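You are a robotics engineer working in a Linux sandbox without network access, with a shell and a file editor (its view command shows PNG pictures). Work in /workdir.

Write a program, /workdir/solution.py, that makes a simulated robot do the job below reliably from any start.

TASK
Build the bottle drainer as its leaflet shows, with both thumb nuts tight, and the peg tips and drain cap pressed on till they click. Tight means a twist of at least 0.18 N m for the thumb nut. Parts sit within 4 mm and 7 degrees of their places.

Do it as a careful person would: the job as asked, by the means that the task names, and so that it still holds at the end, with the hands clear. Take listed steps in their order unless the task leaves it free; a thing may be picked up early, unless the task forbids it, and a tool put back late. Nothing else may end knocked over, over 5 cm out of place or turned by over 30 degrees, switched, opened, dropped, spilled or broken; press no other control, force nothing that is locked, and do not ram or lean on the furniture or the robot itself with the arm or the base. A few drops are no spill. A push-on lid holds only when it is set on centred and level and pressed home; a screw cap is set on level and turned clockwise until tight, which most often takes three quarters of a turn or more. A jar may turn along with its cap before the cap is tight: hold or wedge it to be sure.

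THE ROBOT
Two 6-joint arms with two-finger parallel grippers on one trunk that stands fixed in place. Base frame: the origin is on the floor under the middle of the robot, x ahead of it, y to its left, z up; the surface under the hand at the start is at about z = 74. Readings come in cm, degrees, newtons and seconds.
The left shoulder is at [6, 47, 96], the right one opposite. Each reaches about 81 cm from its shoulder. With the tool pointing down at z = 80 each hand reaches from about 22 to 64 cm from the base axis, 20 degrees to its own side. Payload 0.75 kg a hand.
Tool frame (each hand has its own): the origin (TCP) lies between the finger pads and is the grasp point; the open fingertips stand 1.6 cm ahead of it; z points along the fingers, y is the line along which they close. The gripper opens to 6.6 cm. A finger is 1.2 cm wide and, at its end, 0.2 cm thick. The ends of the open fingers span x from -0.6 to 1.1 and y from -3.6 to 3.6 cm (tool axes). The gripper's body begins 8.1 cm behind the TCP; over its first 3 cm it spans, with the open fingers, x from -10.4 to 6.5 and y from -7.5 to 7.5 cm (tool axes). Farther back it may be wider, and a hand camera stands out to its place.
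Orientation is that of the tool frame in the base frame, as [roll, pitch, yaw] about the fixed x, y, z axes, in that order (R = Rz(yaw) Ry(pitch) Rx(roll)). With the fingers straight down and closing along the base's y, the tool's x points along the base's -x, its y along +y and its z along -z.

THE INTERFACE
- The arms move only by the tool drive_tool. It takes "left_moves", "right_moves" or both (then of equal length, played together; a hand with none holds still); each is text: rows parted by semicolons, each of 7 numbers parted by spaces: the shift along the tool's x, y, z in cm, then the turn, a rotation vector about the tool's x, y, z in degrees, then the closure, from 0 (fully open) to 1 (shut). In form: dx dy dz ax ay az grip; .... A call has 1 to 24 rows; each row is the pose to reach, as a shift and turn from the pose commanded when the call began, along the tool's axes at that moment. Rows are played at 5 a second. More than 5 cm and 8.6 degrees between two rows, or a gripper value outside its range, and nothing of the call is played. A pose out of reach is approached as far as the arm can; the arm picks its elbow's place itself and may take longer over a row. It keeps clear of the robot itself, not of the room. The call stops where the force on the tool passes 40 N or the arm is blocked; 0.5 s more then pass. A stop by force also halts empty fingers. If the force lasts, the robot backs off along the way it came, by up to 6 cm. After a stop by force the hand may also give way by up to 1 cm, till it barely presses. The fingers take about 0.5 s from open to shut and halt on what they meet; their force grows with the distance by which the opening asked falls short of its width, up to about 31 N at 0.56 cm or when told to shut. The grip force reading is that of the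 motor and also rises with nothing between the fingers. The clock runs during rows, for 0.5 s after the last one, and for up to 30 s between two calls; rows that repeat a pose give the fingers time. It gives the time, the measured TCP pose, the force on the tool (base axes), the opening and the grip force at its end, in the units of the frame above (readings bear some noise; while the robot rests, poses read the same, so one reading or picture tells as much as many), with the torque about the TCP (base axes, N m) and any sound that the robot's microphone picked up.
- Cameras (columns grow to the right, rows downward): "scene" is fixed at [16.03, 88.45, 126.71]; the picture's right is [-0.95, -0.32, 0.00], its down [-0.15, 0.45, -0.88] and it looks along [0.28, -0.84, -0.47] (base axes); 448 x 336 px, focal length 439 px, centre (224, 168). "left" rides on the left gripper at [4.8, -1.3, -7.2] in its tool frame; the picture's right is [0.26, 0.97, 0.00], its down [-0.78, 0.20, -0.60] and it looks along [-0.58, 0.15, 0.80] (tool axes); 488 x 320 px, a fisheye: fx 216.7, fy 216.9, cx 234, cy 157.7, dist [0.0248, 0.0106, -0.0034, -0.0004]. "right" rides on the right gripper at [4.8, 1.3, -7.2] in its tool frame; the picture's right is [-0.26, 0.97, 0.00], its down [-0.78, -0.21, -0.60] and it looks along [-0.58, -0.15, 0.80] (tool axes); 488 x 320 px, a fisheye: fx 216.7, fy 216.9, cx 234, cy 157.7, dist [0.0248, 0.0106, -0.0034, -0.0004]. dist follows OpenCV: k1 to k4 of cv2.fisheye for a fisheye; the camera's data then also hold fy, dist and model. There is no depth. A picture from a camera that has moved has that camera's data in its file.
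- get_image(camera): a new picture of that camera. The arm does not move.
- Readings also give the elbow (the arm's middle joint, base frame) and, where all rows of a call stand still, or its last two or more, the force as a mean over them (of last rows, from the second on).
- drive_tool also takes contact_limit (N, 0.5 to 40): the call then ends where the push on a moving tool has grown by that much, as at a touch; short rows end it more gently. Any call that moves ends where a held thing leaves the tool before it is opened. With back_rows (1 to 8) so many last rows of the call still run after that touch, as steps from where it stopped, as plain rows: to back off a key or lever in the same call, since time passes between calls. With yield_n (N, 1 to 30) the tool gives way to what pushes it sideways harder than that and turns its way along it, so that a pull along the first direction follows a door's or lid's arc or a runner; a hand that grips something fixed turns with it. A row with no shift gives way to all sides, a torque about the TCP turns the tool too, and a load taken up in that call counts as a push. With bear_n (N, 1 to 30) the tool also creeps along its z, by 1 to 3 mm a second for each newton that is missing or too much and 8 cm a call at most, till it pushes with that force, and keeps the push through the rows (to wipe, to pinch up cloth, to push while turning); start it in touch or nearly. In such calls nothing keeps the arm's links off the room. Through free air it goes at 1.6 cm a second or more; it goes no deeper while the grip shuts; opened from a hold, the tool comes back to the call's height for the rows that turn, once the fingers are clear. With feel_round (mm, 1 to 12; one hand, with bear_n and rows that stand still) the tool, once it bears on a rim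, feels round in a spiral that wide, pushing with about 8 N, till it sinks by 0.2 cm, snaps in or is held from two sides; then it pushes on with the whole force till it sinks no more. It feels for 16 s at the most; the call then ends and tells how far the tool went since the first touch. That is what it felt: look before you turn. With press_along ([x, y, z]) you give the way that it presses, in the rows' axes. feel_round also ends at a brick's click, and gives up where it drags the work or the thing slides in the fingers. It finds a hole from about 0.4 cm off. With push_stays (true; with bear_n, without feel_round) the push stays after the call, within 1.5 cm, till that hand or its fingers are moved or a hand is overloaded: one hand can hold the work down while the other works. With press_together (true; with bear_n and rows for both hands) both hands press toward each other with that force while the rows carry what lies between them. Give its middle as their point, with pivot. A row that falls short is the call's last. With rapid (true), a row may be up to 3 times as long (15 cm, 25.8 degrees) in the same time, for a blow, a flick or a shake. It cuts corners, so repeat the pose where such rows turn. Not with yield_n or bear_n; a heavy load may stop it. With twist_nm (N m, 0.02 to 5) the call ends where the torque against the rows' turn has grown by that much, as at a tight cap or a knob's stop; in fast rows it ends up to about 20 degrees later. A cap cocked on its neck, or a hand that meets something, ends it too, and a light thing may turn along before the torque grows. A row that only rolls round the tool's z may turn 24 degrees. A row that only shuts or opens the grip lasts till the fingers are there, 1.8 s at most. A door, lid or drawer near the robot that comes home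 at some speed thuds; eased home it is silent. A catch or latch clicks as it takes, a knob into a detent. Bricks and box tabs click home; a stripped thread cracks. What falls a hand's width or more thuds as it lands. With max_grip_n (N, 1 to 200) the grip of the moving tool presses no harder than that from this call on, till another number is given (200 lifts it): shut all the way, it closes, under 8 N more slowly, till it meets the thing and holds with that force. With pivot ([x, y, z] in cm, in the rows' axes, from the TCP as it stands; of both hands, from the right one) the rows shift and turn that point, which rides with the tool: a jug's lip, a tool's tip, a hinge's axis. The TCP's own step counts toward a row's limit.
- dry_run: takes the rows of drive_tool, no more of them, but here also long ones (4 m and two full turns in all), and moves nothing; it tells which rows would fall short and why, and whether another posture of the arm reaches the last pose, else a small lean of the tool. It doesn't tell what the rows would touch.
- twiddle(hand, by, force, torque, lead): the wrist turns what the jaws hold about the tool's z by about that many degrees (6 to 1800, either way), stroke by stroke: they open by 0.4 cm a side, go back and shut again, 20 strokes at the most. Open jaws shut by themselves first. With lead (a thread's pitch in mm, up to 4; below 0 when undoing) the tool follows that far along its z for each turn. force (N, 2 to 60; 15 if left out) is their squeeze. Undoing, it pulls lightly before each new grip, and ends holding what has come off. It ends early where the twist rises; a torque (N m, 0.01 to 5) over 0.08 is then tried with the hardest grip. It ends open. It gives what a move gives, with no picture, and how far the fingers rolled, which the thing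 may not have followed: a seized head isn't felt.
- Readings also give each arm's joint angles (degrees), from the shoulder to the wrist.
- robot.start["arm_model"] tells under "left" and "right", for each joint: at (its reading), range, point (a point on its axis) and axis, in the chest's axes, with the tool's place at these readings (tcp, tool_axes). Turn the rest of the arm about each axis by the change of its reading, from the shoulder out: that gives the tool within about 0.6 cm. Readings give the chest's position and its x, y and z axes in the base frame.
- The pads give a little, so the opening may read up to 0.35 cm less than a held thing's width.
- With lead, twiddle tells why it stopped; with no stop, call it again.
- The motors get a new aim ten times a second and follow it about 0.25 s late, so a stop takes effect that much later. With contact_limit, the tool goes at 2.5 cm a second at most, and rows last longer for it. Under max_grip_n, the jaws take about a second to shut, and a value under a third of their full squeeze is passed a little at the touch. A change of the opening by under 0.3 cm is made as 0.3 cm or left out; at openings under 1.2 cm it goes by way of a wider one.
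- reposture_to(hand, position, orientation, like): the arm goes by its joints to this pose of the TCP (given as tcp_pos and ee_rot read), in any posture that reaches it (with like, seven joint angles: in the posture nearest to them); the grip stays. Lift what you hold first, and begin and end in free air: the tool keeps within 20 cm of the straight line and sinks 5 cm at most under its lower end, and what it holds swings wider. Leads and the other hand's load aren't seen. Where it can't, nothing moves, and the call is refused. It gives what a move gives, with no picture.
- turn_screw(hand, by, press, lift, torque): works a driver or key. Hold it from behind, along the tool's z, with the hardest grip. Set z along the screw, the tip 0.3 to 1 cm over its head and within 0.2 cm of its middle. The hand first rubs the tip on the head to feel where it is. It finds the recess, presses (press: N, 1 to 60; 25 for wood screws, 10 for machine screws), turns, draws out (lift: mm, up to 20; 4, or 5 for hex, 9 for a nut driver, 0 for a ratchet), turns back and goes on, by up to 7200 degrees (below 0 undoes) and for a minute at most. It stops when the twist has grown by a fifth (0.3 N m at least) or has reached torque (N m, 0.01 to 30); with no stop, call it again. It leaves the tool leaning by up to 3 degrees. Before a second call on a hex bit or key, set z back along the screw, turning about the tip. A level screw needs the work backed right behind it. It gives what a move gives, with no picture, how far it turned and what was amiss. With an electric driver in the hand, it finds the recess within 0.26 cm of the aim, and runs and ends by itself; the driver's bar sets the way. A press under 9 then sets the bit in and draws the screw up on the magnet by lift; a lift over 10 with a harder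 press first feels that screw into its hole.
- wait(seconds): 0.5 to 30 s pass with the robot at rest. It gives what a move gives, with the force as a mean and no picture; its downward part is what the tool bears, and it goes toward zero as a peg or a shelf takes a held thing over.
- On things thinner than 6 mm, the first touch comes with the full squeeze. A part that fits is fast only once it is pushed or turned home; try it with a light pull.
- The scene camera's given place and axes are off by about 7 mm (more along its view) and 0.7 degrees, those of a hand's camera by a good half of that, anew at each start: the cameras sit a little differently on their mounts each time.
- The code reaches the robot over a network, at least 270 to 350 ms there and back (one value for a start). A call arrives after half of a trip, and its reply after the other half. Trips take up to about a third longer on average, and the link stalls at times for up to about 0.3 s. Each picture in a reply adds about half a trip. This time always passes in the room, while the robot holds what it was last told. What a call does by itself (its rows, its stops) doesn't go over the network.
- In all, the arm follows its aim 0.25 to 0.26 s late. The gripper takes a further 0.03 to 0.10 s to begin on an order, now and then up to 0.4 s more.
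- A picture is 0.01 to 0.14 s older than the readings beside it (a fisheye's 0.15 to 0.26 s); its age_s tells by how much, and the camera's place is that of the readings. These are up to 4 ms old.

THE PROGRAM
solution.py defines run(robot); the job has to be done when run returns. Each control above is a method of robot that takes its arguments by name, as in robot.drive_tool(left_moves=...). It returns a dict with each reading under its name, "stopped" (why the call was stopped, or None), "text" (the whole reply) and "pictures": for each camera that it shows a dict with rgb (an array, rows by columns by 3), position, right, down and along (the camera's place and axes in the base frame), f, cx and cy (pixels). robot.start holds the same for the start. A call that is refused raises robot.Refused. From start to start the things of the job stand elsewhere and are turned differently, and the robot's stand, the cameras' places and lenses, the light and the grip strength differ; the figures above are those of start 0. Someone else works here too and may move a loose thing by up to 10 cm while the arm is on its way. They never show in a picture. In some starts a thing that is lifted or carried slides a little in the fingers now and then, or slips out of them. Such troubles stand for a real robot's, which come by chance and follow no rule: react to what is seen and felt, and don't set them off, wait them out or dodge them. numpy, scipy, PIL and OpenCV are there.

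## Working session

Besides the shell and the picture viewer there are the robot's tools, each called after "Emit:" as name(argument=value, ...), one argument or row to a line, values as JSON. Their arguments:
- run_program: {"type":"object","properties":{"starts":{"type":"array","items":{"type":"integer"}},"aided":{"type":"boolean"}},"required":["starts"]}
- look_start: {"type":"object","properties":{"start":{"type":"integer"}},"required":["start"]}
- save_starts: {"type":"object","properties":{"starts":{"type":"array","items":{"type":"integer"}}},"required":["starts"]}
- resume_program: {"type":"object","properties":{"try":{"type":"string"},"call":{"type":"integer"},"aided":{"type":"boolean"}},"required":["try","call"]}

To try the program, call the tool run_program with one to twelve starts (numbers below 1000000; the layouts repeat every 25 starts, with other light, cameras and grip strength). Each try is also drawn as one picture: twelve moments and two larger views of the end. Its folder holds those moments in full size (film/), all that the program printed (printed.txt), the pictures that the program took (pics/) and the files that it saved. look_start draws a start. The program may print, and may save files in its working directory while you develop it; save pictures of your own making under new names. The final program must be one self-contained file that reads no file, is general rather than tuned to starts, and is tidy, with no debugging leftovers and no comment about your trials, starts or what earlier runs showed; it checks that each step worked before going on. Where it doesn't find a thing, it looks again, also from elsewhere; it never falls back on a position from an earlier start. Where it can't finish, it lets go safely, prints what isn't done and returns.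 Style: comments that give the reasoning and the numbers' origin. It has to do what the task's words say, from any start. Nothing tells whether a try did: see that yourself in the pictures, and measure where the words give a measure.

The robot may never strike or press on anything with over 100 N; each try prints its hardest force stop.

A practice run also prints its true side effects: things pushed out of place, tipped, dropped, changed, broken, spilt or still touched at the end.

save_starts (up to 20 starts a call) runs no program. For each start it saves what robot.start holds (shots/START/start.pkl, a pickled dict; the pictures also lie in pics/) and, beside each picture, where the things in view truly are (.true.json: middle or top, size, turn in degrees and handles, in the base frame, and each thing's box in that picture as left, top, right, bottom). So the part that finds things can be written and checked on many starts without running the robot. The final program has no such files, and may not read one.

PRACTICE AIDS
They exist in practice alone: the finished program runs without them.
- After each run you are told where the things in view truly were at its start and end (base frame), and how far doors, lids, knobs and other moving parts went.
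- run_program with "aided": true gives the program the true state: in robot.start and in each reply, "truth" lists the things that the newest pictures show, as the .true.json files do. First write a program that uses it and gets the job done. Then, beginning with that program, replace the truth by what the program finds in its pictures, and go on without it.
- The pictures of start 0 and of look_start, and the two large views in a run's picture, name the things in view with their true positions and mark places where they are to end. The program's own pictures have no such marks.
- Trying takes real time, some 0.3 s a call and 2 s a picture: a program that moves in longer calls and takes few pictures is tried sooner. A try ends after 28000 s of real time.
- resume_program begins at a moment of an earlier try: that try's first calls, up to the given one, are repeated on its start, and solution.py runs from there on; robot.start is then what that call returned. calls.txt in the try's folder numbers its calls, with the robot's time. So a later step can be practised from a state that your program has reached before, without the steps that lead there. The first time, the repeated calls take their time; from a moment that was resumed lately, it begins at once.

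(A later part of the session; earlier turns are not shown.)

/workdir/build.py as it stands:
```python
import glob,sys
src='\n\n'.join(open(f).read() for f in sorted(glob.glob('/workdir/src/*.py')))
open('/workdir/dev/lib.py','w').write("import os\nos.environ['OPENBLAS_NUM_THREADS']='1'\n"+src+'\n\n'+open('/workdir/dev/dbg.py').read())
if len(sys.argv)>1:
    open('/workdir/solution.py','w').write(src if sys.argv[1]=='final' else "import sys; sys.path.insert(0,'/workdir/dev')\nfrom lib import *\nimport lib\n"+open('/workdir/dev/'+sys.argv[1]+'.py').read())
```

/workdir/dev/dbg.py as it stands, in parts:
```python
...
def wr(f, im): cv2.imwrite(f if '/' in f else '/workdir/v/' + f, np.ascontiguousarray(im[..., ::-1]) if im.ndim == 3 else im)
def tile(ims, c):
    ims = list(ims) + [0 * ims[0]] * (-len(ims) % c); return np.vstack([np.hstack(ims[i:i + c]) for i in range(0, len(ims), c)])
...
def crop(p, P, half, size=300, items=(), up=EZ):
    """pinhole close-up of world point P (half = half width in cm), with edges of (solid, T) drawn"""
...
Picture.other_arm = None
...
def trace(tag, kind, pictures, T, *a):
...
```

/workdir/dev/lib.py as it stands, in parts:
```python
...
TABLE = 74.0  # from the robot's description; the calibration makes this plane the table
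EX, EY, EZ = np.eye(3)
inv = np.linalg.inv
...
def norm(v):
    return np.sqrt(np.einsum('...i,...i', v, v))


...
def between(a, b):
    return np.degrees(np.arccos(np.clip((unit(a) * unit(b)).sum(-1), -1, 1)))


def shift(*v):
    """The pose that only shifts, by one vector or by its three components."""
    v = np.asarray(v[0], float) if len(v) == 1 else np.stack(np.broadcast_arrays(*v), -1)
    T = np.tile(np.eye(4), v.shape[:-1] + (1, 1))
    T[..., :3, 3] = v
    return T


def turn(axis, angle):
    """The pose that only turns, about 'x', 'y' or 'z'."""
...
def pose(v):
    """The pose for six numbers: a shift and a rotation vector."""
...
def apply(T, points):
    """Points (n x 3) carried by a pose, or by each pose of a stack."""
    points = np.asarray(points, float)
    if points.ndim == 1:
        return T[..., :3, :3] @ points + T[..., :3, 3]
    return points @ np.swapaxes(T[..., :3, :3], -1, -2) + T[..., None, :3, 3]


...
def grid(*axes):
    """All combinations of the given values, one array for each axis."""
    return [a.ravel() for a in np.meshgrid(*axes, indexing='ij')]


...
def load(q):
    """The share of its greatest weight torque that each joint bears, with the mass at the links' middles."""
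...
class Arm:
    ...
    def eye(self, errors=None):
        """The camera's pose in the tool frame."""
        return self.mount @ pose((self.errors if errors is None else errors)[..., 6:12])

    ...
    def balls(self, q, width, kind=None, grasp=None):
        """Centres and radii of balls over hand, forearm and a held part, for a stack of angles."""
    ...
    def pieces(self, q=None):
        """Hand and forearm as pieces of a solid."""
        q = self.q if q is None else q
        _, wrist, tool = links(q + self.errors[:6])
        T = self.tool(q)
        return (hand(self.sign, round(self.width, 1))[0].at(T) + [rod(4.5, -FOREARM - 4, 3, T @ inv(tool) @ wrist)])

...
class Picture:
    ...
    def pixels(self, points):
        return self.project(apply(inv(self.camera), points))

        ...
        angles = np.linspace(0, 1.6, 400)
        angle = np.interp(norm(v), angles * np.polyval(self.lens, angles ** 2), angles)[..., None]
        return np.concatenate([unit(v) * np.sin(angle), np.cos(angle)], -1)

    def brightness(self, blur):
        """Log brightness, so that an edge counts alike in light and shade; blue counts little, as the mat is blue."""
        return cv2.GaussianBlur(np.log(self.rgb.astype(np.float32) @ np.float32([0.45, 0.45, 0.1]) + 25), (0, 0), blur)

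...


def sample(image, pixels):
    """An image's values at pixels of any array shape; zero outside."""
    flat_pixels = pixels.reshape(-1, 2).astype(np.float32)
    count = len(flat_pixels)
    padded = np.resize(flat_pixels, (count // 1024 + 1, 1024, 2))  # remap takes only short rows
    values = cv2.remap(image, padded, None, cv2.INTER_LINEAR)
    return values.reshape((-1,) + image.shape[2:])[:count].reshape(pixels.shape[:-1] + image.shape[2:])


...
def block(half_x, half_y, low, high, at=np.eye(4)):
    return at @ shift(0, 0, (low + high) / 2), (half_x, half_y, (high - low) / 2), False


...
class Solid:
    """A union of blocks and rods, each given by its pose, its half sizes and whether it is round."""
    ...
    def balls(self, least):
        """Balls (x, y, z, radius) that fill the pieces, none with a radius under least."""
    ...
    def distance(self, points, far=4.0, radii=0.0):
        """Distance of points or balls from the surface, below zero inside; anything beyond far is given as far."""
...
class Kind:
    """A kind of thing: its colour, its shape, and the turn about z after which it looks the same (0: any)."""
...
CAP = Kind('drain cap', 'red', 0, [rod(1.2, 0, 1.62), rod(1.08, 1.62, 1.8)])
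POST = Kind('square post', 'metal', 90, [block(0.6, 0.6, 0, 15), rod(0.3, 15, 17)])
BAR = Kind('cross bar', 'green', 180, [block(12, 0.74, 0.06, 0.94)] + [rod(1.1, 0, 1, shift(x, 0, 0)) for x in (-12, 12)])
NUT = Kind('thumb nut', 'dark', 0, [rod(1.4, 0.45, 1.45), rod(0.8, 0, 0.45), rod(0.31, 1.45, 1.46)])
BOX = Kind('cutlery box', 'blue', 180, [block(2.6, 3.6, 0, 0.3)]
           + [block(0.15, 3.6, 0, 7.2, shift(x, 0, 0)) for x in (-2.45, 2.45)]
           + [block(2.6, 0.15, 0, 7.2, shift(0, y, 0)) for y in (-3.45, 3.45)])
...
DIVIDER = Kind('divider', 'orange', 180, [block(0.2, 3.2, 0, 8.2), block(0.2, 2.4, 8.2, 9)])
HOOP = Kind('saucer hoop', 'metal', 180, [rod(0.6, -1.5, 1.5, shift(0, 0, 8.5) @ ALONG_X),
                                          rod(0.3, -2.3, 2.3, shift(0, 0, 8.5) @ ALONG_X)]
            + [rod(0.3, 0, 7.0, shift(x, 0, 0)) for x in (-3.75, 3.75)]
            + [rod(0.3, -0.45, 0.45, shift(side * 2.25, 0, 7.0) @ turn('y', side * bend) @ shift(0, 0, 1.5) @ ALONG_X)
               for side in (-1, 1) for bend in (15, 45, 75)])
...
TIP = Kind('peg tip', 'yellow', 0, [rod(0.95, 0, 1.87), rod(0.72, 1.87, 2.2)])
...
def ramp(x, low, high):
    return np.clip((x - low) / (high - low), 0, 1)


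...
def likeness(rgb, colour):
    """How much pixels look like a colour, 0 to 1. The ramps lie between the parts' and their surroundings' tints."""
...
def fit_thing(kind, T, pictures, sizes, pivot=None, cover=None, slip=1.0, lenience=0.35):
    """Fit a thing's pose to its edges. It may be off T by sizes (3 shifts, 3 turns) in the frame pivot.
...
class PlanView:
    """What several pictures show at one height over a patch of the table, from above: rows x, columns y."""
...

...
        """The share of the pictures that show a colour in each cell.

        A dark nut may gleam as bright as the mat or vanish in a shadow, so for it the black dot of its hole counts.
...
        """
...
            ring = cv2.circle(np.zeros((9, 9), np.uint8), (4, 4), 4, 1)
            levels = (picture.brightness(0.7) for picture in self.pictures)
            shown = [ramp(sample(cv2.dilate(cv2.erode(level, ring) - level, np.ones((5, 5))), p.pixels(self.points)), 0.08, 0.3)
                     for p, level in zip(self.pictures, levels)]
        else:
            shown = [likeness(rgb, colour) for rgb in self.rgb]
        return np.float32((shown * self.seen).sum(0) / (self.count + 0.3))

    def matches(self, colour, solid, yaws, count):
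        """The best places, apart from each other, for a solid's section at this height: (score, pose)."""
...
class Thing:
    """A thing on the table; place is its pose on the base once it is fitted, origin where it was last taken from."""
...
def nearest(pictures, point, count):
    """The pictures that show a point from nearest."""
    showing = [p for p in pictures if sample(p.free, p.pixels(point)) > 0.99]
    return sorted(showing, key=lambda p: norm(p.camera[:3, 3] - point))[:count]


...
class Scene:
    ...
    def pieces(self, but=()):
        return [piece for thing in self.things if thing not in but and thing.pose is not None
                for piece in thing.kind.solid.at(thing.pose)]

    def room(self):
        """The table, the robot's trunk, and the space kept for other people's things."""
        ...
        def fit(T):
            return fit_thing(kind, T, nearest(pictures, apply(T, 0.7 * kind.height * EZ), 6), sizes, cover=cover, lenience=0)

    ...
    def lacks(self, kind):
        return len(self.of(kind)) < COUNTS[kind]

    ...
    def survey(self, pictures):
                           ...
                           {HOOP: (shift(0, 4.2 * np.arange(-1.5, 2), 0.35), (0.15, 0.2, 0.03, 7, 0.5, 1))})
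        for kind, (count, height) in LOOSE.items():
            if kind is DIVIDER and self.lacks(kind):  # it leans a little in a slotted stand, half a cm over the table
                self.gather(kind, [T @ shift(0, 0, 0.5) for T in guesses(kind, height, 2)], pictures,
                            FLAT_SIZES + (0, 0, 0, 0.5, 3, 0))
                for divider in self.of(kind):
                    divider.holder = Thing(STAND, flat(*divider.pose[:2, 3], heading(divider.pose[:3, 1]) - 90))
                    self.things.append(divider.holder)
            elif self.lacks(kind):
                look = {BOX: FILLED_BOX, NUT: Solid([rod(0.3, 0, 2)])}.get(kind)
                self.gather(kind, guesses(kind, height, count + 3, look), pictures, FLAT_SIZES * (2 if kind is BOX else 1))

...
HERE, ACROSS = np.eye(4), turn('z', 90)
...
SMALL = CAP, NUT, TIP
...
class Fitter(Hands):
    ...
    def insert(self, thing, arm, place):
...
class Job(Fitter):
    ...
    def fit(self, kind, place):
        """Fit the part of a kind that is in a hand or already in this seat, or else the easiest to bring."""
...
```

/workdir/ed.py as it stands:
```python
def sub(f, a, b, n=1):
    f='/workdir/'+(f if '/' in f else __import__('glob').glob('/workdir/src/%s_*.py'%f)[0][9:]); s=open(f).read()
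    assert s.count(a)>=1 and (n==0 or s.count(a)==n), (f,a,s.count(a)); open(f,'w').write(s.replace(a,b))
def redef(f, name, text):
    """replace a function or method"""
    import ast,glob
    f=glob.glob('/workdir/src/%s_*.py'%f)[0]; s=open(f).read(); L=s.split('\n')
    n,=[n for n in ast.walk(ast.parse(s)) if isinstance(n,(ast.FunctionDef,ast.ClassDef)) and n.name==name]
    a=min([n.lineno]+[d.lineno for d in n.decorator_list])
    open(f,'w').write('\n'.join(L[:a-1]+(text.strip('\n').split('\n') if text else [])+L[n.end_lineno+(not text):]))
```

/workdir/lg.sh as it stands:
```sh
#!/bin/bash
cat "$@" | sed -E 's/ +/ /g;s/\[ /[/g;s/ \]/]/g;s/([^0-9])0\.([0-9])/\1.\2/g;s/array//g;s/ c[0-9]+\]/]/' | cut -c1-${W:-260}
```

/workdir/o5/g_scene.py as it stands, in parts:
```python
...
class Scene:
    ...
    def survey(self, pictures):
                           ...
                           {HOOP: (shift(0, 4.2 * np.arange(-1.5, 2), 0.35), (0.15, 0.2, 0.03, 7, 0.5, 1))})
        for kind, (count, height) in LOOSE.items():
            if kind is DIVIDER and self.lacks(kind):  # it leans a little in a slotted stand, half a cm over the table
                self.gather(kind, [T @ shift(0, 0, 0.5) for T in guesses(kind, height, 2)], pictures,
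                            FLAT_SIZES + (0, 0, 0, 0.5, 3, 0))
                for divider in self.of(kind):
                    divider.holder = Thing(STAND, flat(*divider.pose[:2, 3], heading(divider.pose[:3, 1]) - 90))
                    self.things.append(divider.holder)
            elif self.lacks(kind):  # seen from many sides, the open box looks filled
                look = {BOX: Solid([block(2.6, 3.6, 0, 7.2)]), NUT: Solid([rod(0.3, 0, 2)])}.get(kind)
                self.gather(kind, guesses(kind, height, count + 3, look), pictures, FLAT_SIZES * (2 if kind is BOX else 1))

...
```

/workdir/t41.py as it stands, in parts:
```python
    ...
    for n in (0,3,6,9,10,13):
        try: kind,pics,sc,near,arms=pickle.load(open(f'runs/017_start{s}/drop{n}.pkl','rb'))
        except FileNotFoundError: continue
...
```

View /workdir/v/a.png

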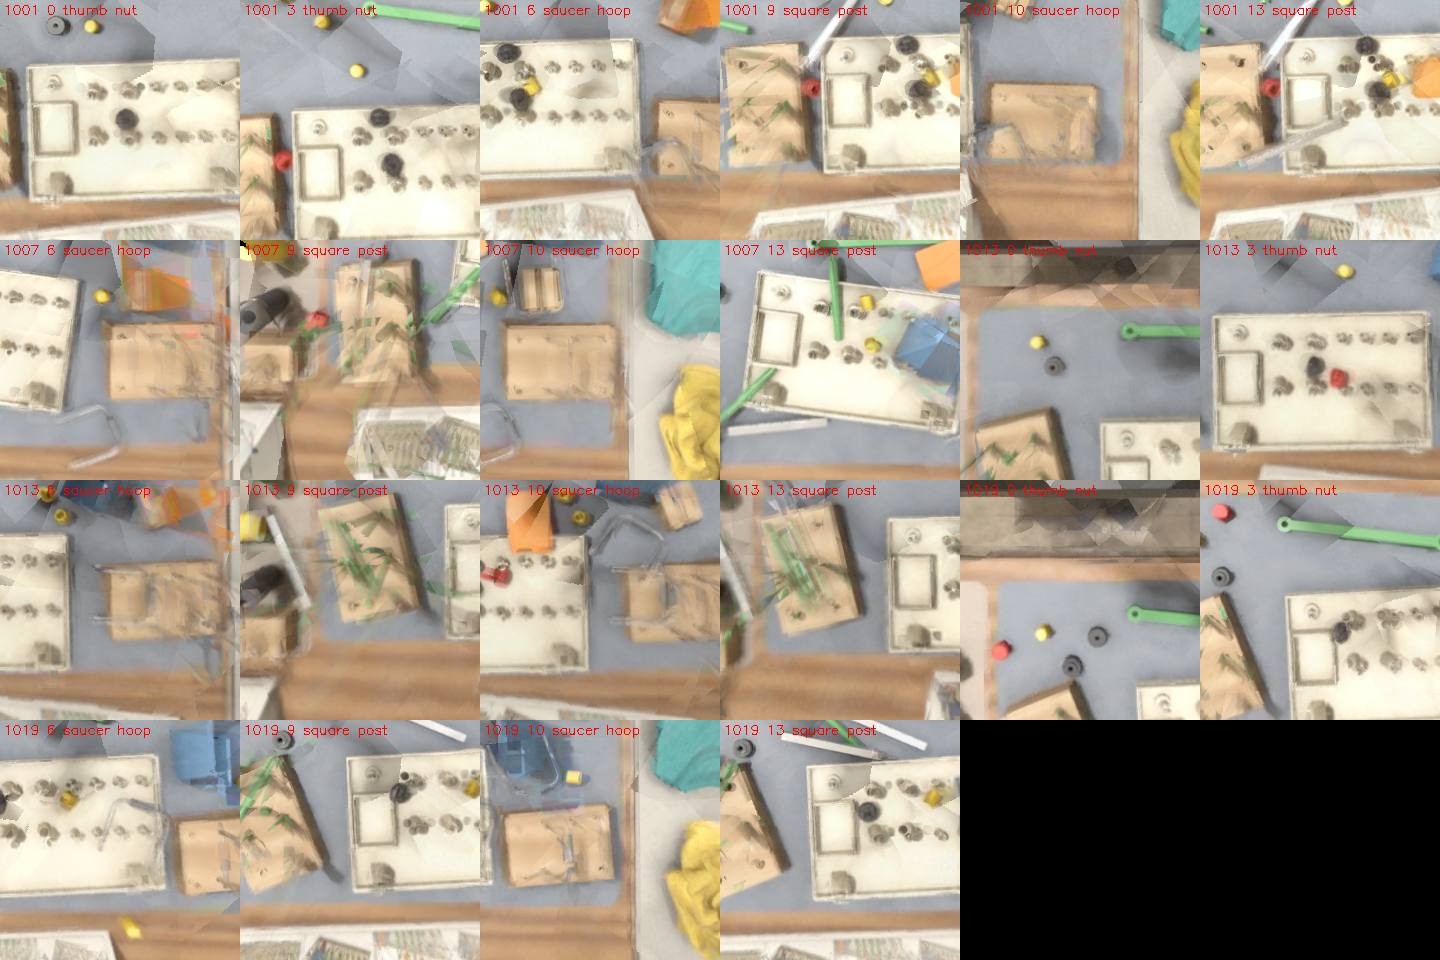

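```bash
cd /workdir && cat > src/g2_fallen.py <<'E'
# ---------------------------------------------------------------- fallen parts
# A part that has fallen may lie any way up, and aslant on other things.

def wobble(kind):
    """How far a fallen part's pose may be off: 0.3 cm, and the turns that move its farthest points by 0.4 cm."""
    reach = [(norm(np.cross(kind.balls[:, :3], axis)) + kind.balls[:, 3]).max() for axis in np.eye(3)]
    return np.r_[0.3, 0.3, 0.3, np.minimum(np.degrees(0.4 / np.array(reach)), 12)]


def hole_depth(T, height, side, pictures):
    """How much darker than its surroundings the middle of a small part's top (side 1) or foot (-1) is seen."""
    face, ring = T @ shift(0, 0, height), turn('z', np.arange(0, 360, 30))[:, :3, 0]
    facing = [p for p in nearest(pictures, face[:3, 3], 6) if between(p.camera[:3, 3] - face[:3, 3], side * T[:3, 2]) < 65]
    levels = [sample(p.brightness(0.5), p.pixels(apply(face, np.r_[0.65 * ring, 0.15 * ring]))) for p in facing]
    return np.clip(np.mean([np.median(level[:12]) - level[12:].min() for level in levels] or [0.1]), 0, 0.3)


def strewn(kind, pictures, middle, half, known):
    """Likely poses of a kind in a patch of the table, best first, apart from each other and from the known solid.

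    Plan views at many heights are stacked; poses are scattered over the cells that look like the part, and then
    shaken so as to cover more such cells and leave fewer of them close by.
    """
    layer, stack = 0.5, []
    for height in np.arange(0, 9.1, layer):
        view = PlanView(pictures, middle, half, height)
        stack.append(view.votes(kind.colour, anywhere=True) * (view.count > 1) * (known.distance(view.points + 0.3 * EZ, 1.0) > 0.2))
    stack, cell = np.dstack(stack), np.array([view.CELL, view.CELL, layer])
    corner, dice = np.r_[view.corner, TABLE], np.random.default_rng(0)
    centre = kind.height / 2 * EZ
    cloud = dice.choice(kind.balls[:, :3], 4000) + dice.normal(0, 0.7, (4000, 3))
    gap = (FILLED_BOX if kind is BOX else kind.solid).distance(cloud)
    points = np.r_[cloud[gap < -0.05][:50], cloud[gap > 0.8][:50]] - centre

    def score(T):
        seen = ndimage.map_coordinates(stack, np.moveaxis((apply(T, points) - corner) / cell, -1, 0), order=0)
        return seen[..., :50].mean(-1) - 0.7 * seen[..., 50:].mean(-1)

    count, weights = 10000, stack.ravel().astype(float) ** 6 + 1e-12
    cells = np.transpose(np.unravel_index(dice.choice(stack.size, count, p=weights / weights.sum()), stack.shape))
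    quarter_turns = turn('x', 90 * dice.integers(0, 4, count)) @ turn('z', 90 * dice.integers(0, 2, count))
    T = (shift(corner + cell * cells) @ turn('z', dice.uniform(0, 360, count)) @ quarter_turns
         @ shift(-dice.choice(points[:50], count)))
    for scale, count in zip(np.geomspace(3, 0.4, 40), np.geomspace(500, 60, 40).astype(int)):
        T = T[np.argsort(-score(T))[:count]]
        tried = T @ pose(dice.normal(0, scale, (8, count, 6)) * wobble(kind) * np.linspace(0, 1.5, 8)[:, None, None])
        T = tried[score(tried).argmax(0), np.arange(count)]
    found = []
    for each in T[np.argsort(-score(T))]:
        if score(each) > 0.15 and all(norm((each - other)[:3, 3]) > 1.5 for other in found):
            found.append(each)
    return [each @ shift(-centre) for each in found[:4]]


def ways_up(kind, T):
    """Poses that a part roughly found at T could have, seeing that it looks much the same in them."""
    middle = shift(0, 0, kind.height / 2)
    if kind in SMALL:
        yaw, tilt = grid(np.arange(0, 360, 45), (40, 90, 140))
        return shift(apply(T, middle[:3, 3])) @ turn('z', np.r_[0, 0, yaw]) @ turn('y', np.r_[0, 180, tilt]) @ inv(middle)
    turns = {BAR: turn('x', np.arange(0, 180, 30)), POST: turn('x', np.array([[0], [180]])) @ turn('z', np.array([0, 30, 60])),
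             BOX: turn('x', np.arange(0, 360, 90)), HOOP: HERE}.get(kind, turn('x', np.array([0, 180])))
    return T @ middle @ turns.reshape(-1, 4, 4) @ inv(middle)


def fit_fallen(kind, rough, pictures, cover):
    """The best fit of a part that lies roughly at a pose, and its merit."""
    pictures, fits = nearest(pictures, apply(rough, kind.height / 2 * EZ), 6), []
    for guess in ways_up(kind, rough):
        T, share, _ = fit_thing(kind, guess, pictures, wobble(kind), guess @ shift(0, 0, kind.height / 2), cover, lenience=0.1)
        if kind in (CAP, TIP):  # only the hole tells their ends apart
            share += 0.5 * (hole_depth(T, 0, -1, pictures) - hole_depth(T, kind.height, 1, pictures))
        fits.append((T, share))
    ALL.append(fits)  # DEV
    return max(fits, key=lambda fit: fit[1])
E
cat > /tmp/p.py <<'E'
from ed import *
redef('f','votes','''
    def votes(self, colour, anywhere=False):
        """The share of the pictures that show a colour in each cell.

        A dark nut may gleam as bright as the mat or vanish in a shadow, so for it the black dot of its hole counts.
        Where a part without colour may lie anywhere, all counts that stands out from what is round it.
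        """
        if anywhere and colour in ('dark', 'metal'):
            shown = [sample(p.standing_out(), p.pixels(self.points)) for p in self.pictures]
            shown = ramp(-np.max(shown, -1), 0.1, 0.5) if colour == 'dark' else ramp(np.abs(shown).max(-1), 0.06, 0.16)
            shown = shown * likeness(self.rgb, 'dark' if colour == 'dark' else 'metal')
        elif colour == 'dark':
            ring = cv2.circle(np.zeros((9, 9), np.uint8), (4, 4), 4, 1)
            levels = (picture.brightness(0.7) for picture in self.pictures)
            shown = [ramp(sample(cv2.dilate(cv2.erode(level, ring) - level, np.ones((5, 5))), p.pixels(self.points)), 0.08, 0.3)
                     for p, level in zip(self.pictures, levels)]
        else:
            shown = [likeness(rgb, colour) for rgb in self.rgb]
        return np.float32((shown * self.seen).sum(0) / (self.count + 0.3))
''')
sub('c','''def sample(image, pixels):''','''    @lru_cache(20)
    def standing_out(self):
        """The log ratio of each pixel's colours to the median of the 5 cm or so round it."""
        return np.log((self.rgb + np.float32(25)) / (cv2.medianBlur(self.rgb, 45) + np.float32(25)))


def sample(image, pixels):''')
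sub('c','''(0, 0), blur)


    @lru''','''(0, 0), blur)

    @lru''')
sub('e','''DIVIDER = Kind(''','''FILLED_BOX = Solid([block(2.6, 3.6, 0, 7.2)])  # seen from many sides, the open box looks filled
DIVIDER = Kind(''')
sub('g','''            elif self.lacks(kind):  # seen from many sides, the open box looks filled
                look = {BOX: Solid([block(2.6, 3.6, 0, 7.2)]), NUT''','''            elif self.lacks(kind):
                look = {BOX: FILLED_BOX, NUT''')
sub('dev/dbg.py','TR = [0]','TR = [0]; ALL = []')
E
PYTHONPATH=. python /tmp/p.py; python build.py e8; cat > t42.py <<'E'
import sys,glob,re; sys.path.insert(0,'dev')
from lib import *
ims=[]
for s in (1001,1007,1013,1019):
    truth={}
    f=open(f'runs/017_start{s}/spy.pkl','rb'); at={int(m[2]):int(m[1]) for l in open(f'runs/017_start{s}/out.txt') if (m:=re.match(r'\[(\d+).*dropped (\d+)',l))}
    prev=[]
    for n in eval(sys.argv[1]):
        try: kind,pics,sc,near,arms=pickle.load(open(f'runs/017_start{s}/drop{n}.pkl','rb'))
        except FileNotFoundError: continue
        t0=time.time(); sc.things+=prev
        G=strewn(kind,pics,near,np.array((22,22)),Solid(sc.pieces()+sc.room())); t1=time.time()
        ALL.clear(); F=[fit_fallen(kind,g,pics,Solid(sc.pieces())) for g in G]
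        if not F: print(s,n,kind.name,'none'); continue
        k=np.argmax([f[1] for f in F]); T,sh=F[k]
        print(s,n,kind.name[-4:],np.array([f[1] for f in F]),apply(T,kind.height/2*EZ),'tilt %.0f'%between(T[:3,2],EZ),'rival %.2f'%max([x[1] for x in ALL[k] if between(x[0][:3,2],T[:3,2])>40] or [0]),'%.0f+%.0fs'%(t1-t0,time.time()-t1),flush=True)
        if sh>.4: prev.append(Thing(kind,T))
        P=apply(T,kind.height/2*EZ)
        for j,p in enumerate(nearest(pics,P,2)):
            im=crop(p,P,15 if kind is BAR else kind.height*.6+1.2,int(sys.argv[3]),[(kind.solid,T)]); cv2.putText(im,f'{s} {n}',(3,14),0,.45,(255,0,0),1); ims.append(im)
wr(sys.argv[2],tile(ims,8 if int(sys.argv[3])<200 else 6))
E
(python t42.py "[0,1,2,3,4,5]" a.png 170 > /tmp/a.txt &  python t42.py "[7,8,11,12,15]" b.png 190 > /tmp/b.txt; wait); ./lg.sh /tmp/a.txt /tmp/b.txt
```

```text
1001 0 nut [.89] [55.48 5.65 75.93] tilt 40 rival .84 2+3s
1001 1 cap [.76] [55.02 -10.18 75.54] tilt 128 rival .66 1+4s
1001 2 tip [.61] [30.06 -10.48 74.83] tilt 88 rival .60 1+4s
1001 3 nut [.91] [48.74 3.92 76.22] tilt 148 rival .88 2+3s
1001 4 tip [.64] [36.75 -19.14 75.11] tilt 2 rival .54 1+3s
1001 5 tip [.7] [53.71 7.32 75.93] tilt 90 rival .65 1+3s
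1007 1 cap [.72] [60.89 -33.25 75.18] tilt 86 rival .70 1+3s
1007 2 tip [.73] [31.92 9.68 75.1] tilt 38 rival .72 1+3s
1007 4 tip [.88] [49.55 5.55 75.98] tilt 2 rival .76 1+3s
1007 5 tip [.65] [43.24 4.82 76.03] tilt 89 rival .64 1+3s
1013 0 nut [.66] [38.81 -32.37 74.97] tilt 150 rival .63 2+3s
1013 1 cap [.83] [51.32 10.23 76.05] tilt 93 rival .75 1+3s
1013 2 tip [.64] [24.71 -14.5 75.14] tilt 28 rival .59 1+3s
1013 3 nut [.77] [49.66 6.88 76.08] tilt 91 rival .62 2+3s
1013 4 tip [.95] [39.01 22.98 75.04] tilt 178 rival .75 1+3s
1013 5 tip [.91] [35.67 20.7 75.03] tilt 177 rival .70 1+3s
1019 0 nut [.59 .56] [52.08 -26.82 74.89] tilt 8 rival .59 2+4s
1019 1 cap [.71] [33.41 -10.23 74.78] tilt 1 rival .65 1+2s
1019 2 tip [.76] [37.43 -14.47 75.06] tilt 3 rival .64 1+2s
1019 3 nut [.85] [51.1 7.71 76.26] tilt 126 rival .80 1+2s
1019 4 tip [.78] [69.84 27.75 75.52] tilt 2 rival .60 1+2s
1019 5 tip [.68] [50.54 18.17 75.9] tilt 90 rival .63 1+3s
1001 7 ider [.69 .62] [53.54 15.11 75.87] tilt 89 rival .47 1+1s
1001 8 peg [.77 .63] [44.99 -26.38 74.63] tilt 90 rival .70 1+0s
1001 11 box [.66 .24 .38] [30.32 42.69 76.38] tilt 89 rival .66 1+3s
1001 12 peg [.43 .66] [45.3 -25.04 74.84] tilt 90 rival .64 2+1s
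1001 15 bar [.77] [34.17 14.69 74.47] tilt 1 rival .67 1+2s
1007 7 ider [.87 .55 .24 .27] [37.23 17.62 74.7] tilt 88 rival .75 1+1s
1007 8 peg [.65 .44 .55 .52] [57.03 -13.47 76.51] tilt 82 rival .58 1+1s
1007 11 box [.21 .29] [49.33 12.86 78.57] tilt 172 rival .20 1+3s
1007 12 peg [.68 .46 .5 .46] [42.44 .18 75.95] tilt 84 rival .61 1+1s
1013 7 ider [.55 .18 .29] [39.5 15.4 75.07] tilt 104 rival .46 1+1s
1013 8 peg [.74 .65 .54 .53] [49.79 -20.64 77.19] tilt 90 rival .65 1+1s
1013 12 peg [.64 .47 .49] [45.4 3.63 76.] tilt 84 rival .56 1+1s
1013 15 bar [.72 .64] [50.56 8.37 76.85] tilt 44 rival .66 1+3s
1019 7 ider [.53 .16 .12] [28.21 43.99 74.12] tilt 89 rival .46 1+1s
1019 8 peg [.76 .76 .63 .45] [49.98 -13.72 77.38] tilt 90 rival .71 1+1s
1019 11 box [.56 .54] [51.94 26.12 79.34] tilt 167 rival .54 1+3s
1019 12 peg [.49 .48 .5 .51] [43.52 5.38 75.79] tilt 102 rival .47 2+1s
1019 15 bar [.81 .69 .65 .66] [53.62 15.25 80.57] tilt 134 rival .80 1+5s
```

View /workdir/v/a.png

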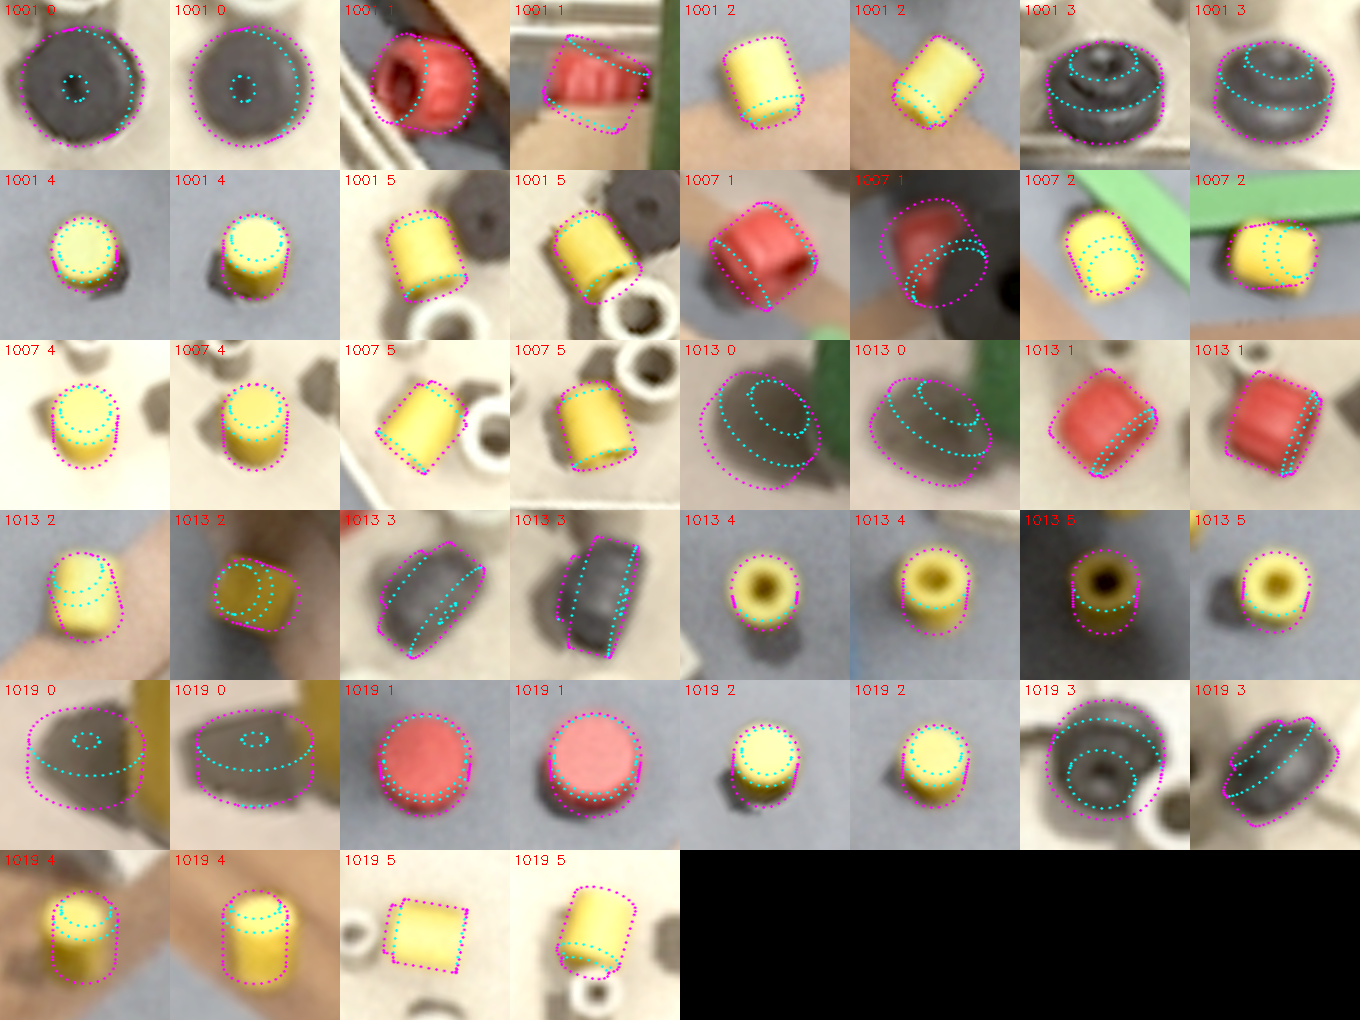

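```bash
cd /workdir && wc -l src/*.py && cat build.py && cat src/l_job.py
```

```text
   100 src/a_geom.py
   254 src/b_arm.py
   227 src/c_base.py
   110 src/d_shapes.py
    39 src/e_parts.py
   169 src/f_see.py
    75 src/g2_fallen.py
   193 src/g_scene.py
   248 src/h_rig.py
   217 src/i_plan.py
   160 src/j_hands.py
   271 src/k_fit.py
   145 src/l_job.py
  2208 total
import glob,sys
src='\n\n'.join(open(f).read() for f in sorted(glob.glob('/workdir/src/*.py')))
open('/workdir/dev/lib.py','w').write("import os\nos.environ['OPENBLAS_NUM_THREADS']='1'\n"+src+'\n\n'+open('/workdir/dev/dbg.py').read())
if len(sys.argv)>1:
    open('/workdir/solution.py','w').write(src if sys.argv[1]=='final' else "import sys; sys.path.insert(0,'/workdir/dev')\nfrom lib import *\nimport lib\n"+open('/workdir/dev/'+sys.argv[1]+'.py').read())
# ---------------------------------------------------------------- the job

class Job(Fitter):
    """The leaflet's steps in their order, each tried again from a new look if it fails."""
    ATTEMPTS = 5

    def __init__(self, robot):
        super().__init__(robot)
        self.chosen_stand = None  # the base's pose when it was last found fit to work on
        self.undone = []

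    def look_again(self, near):
        """Look round a point from several sides, then over the whole mat, till every part is accounted for."""
        scene, pictures = self.scene, []
        self.base_touched()
        close = [(*(near[:2] + off), roll) for off, roll in (((-7, 0), 0), ((3, 7), 70), ((3, -7), -70))]
        for wide in (False, True):
            for arm in self.arms:
                if not arm.held:
                    whole = [(*(scene.mat[:2, 3] + (x, arm.sign * y)), arm.sign * roll) for x, y, roll in (
                        (-12, 8, 90), (-12, 32, 60), (12, 30, 60), (12, 8, 10), (-14, 12, 0), (-6, 32, -20), (6, 18, -90))]
                    arm.jaws(OPENING, rows=0)
                    pictures += [self.snap(arm, searching=True) for view in (whole if wide else close)
                                 if self.look_down(arm, *view)]
                    self.travel(arm, self.home(arm))
            self.settle(pictures)
            keep((pictures, scene, near), 'look%d.pkl' % SPY.n)  # DEV
            scene.review(pictures, near)
            scene.survey(pictures)
            say('looked again', near, [kind.name for kind in ORDER if scene.lacks(kind)])  # DEV
            if not any(map(scene.lacks, ORDER)):
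                return

    def withdraw(self, arm):
        """Bring an arm home after any trouble, with its part if it still has it."""
        arm.play(np.zeros((2, 6)))
        if (thing := arm.held) and (arm.width < 0.15 or arm.closure < 1):  # it has slipped out, or was let go
            self.last_place, arm.held = arm.part()[:3, 3], None
            if thing.pose is None and not self.other(arm).held:
                thing.pose = thing.origin
                self.scene.things.remove(thing)
                self.scene.missing.append(thing)
        if span(arm.goal, self.home(arm)) > 3:
            if not arm.held and arm.closure == 1:
                arm.jaws(arm.width + AJAR)
            try:
                self.travel(arm, self.home(arm))
            except Failed:
                arm.slide(self.stand_off(arm, arm.tool(), self.obstacles(arm), arm.width), 0.8)
                self.travel(arm, self.home(arm))

    def recover(self, let_go):
        """Bring both hands up and clear, and find out how things lie where the trouble was."""
        for arm in self.arms:
            self.withdraw(arm)
        for arm in self.arms:
            if arm.held and let_go:
                self.put_away(arm)
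        if self.last_place is not None:
            self.look_again(self.last_place)

    def insist(self, step, *arguments):
        """Try a step till it works, and tell whether it did. A part that has failed twice is set down and taken anew."""
        for attempt in range(self.ATTEMPTS):
            self.whim = 0.5 * attempt
            try:
                if attempt:
                    self.recover(attempt > 1 and any(arm.held and arm.held.holder is None for arm in self.arms))
                step(*arguments)
                return True
            except (Failed, self.robot.Refused) as trouble:
                print('Trying again:' if attempt + 1 < self.ATTEMPTS else 'Giving up:', trouble)
                troubled(self, step, trouble)  # DEV
        return False

    def set_up(self):
        """Have the base where the hands reach it well, and the small parts where the rail will not cut them off."""
        self.slide_base()
        self.chosen_stand = self.scene.base.pose

    def fit(self, kind, place):
        """Fit the part of a kind that is in a hand or already in this seat, or else the easiest to bring."""
        scene = self.scene
        held = [arm.held for arm in self.arms if arm.held]
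        if not held and displacement(self.chosen_stand, scene.base.pose) > 3:
            self.set_up()
        goal = scene.base.pose @ place
        loose = [thing for thing in scene.of(kind) if thing.place is None and thing not in held]
        there = [thing for thing in loose if norm((thing.pose - goal)[:2, 3]) < 0.6]
        if there and (there[0].pose - goal)[2, 3] < leeway(kind) and kind not in CLICKING:
            scene.mount(there[0], place)
        if not scene.fitted(kind, place):
            if held and held[0].kind is not kind:
                raise Failed('a hand still holds the %s' % held[0].kind.name)
            if not held + loose:
                raise Failed('no %s was found' % kind.name)
            routes = {thing: self.route(thing, goal, HANDLING[kind].entry + 2) for thing in held or there or loose}
            thing = min(routes, key=lambda each: routes[each][0])
            say('=====', kind.name, legs_text(routes[thing][1]), routes[thing][0])  # DEV
            leg = self.fetch(thing, routes[thing][1])
            self.insert(thing, leg.arm, place @ inv(goal) @ leg.end)
        if kind is NUT:
            self.tighten(*scene.fitted(kind, place))

    def inspect(self):
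        """Look at the finished work from both sides, and bring the hands clear."""
        middle, pictures = self.scene.base.pose[:2, 3], []
        for arm in self.arms:
            arm.jaws(OPENING, rows=0)
            pictures += [self.snap(arm, searching=True) for x, y, roll in ((-8, 8, 0), (4, 14, 70), (4, -2, -70))
                         if self.look_down(arm, *(middle + (x, arm.sign * y)), arm.sign * roll, 20, height=104)]
            self.travel(arm, self.home(arm))
        self.undone += ['a %s was not seen in its place at the end' % thing.kind.name
                        for thing in self.scene.built()[1:] if not self.is_seated(thing, pictures)]

    def build(self):
        scene = self.scene
        self.chosen_stand = scene.base.pose
        if any(map(scene.lacks, ORDER)):
            self.insist(self.look_again, scene.base.pose[:3, 3])
        self.insist(self.set_up)
        for kind in ORDER:
            if kind is POST:
                self.insist(self.bring_forward)
            # The far places first, so that the arm need not reach over the parts that it has fitted.
            side = np.mean([thing.origin[1, 3] for thing in scene.of(kind)] or [0])
            shoulder = self.arms[int(side < 0)].shoulder
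            for place in sorted(HANDLING[kind].places, key=lambda T: -norm(apply(scene.base.pose, T[:3, 3]) - shoulder)):
                borne = kind not in RESTS_ON or len(self.bearers(kind, place)) == len(feet(kind))
                if not (borne and self.insist(self.fit, kind, place)):
                    self.undone.append('a %s is not %s' % (kind.name, 'tight' if kind is NUT else 'fitted'))
                    if not self.insist(self.recover, True):
                        raise Failed('the hands could not be freed, so all from the %s on is left undone' % kind.name)
        self.insist(self.inspect)


def run(robot):
    job = Job(robot)
    try:
        if not job.insist(job.survey):
            raise Failed('the kit was not found, so nothing is built')
        job.build()
    except Failed as trouble:
        job.undone.append(str(trouble))
    print('Not done: ' + '; '.join(job.undone) if job.undone else 'The bottle drainer is built.')
```

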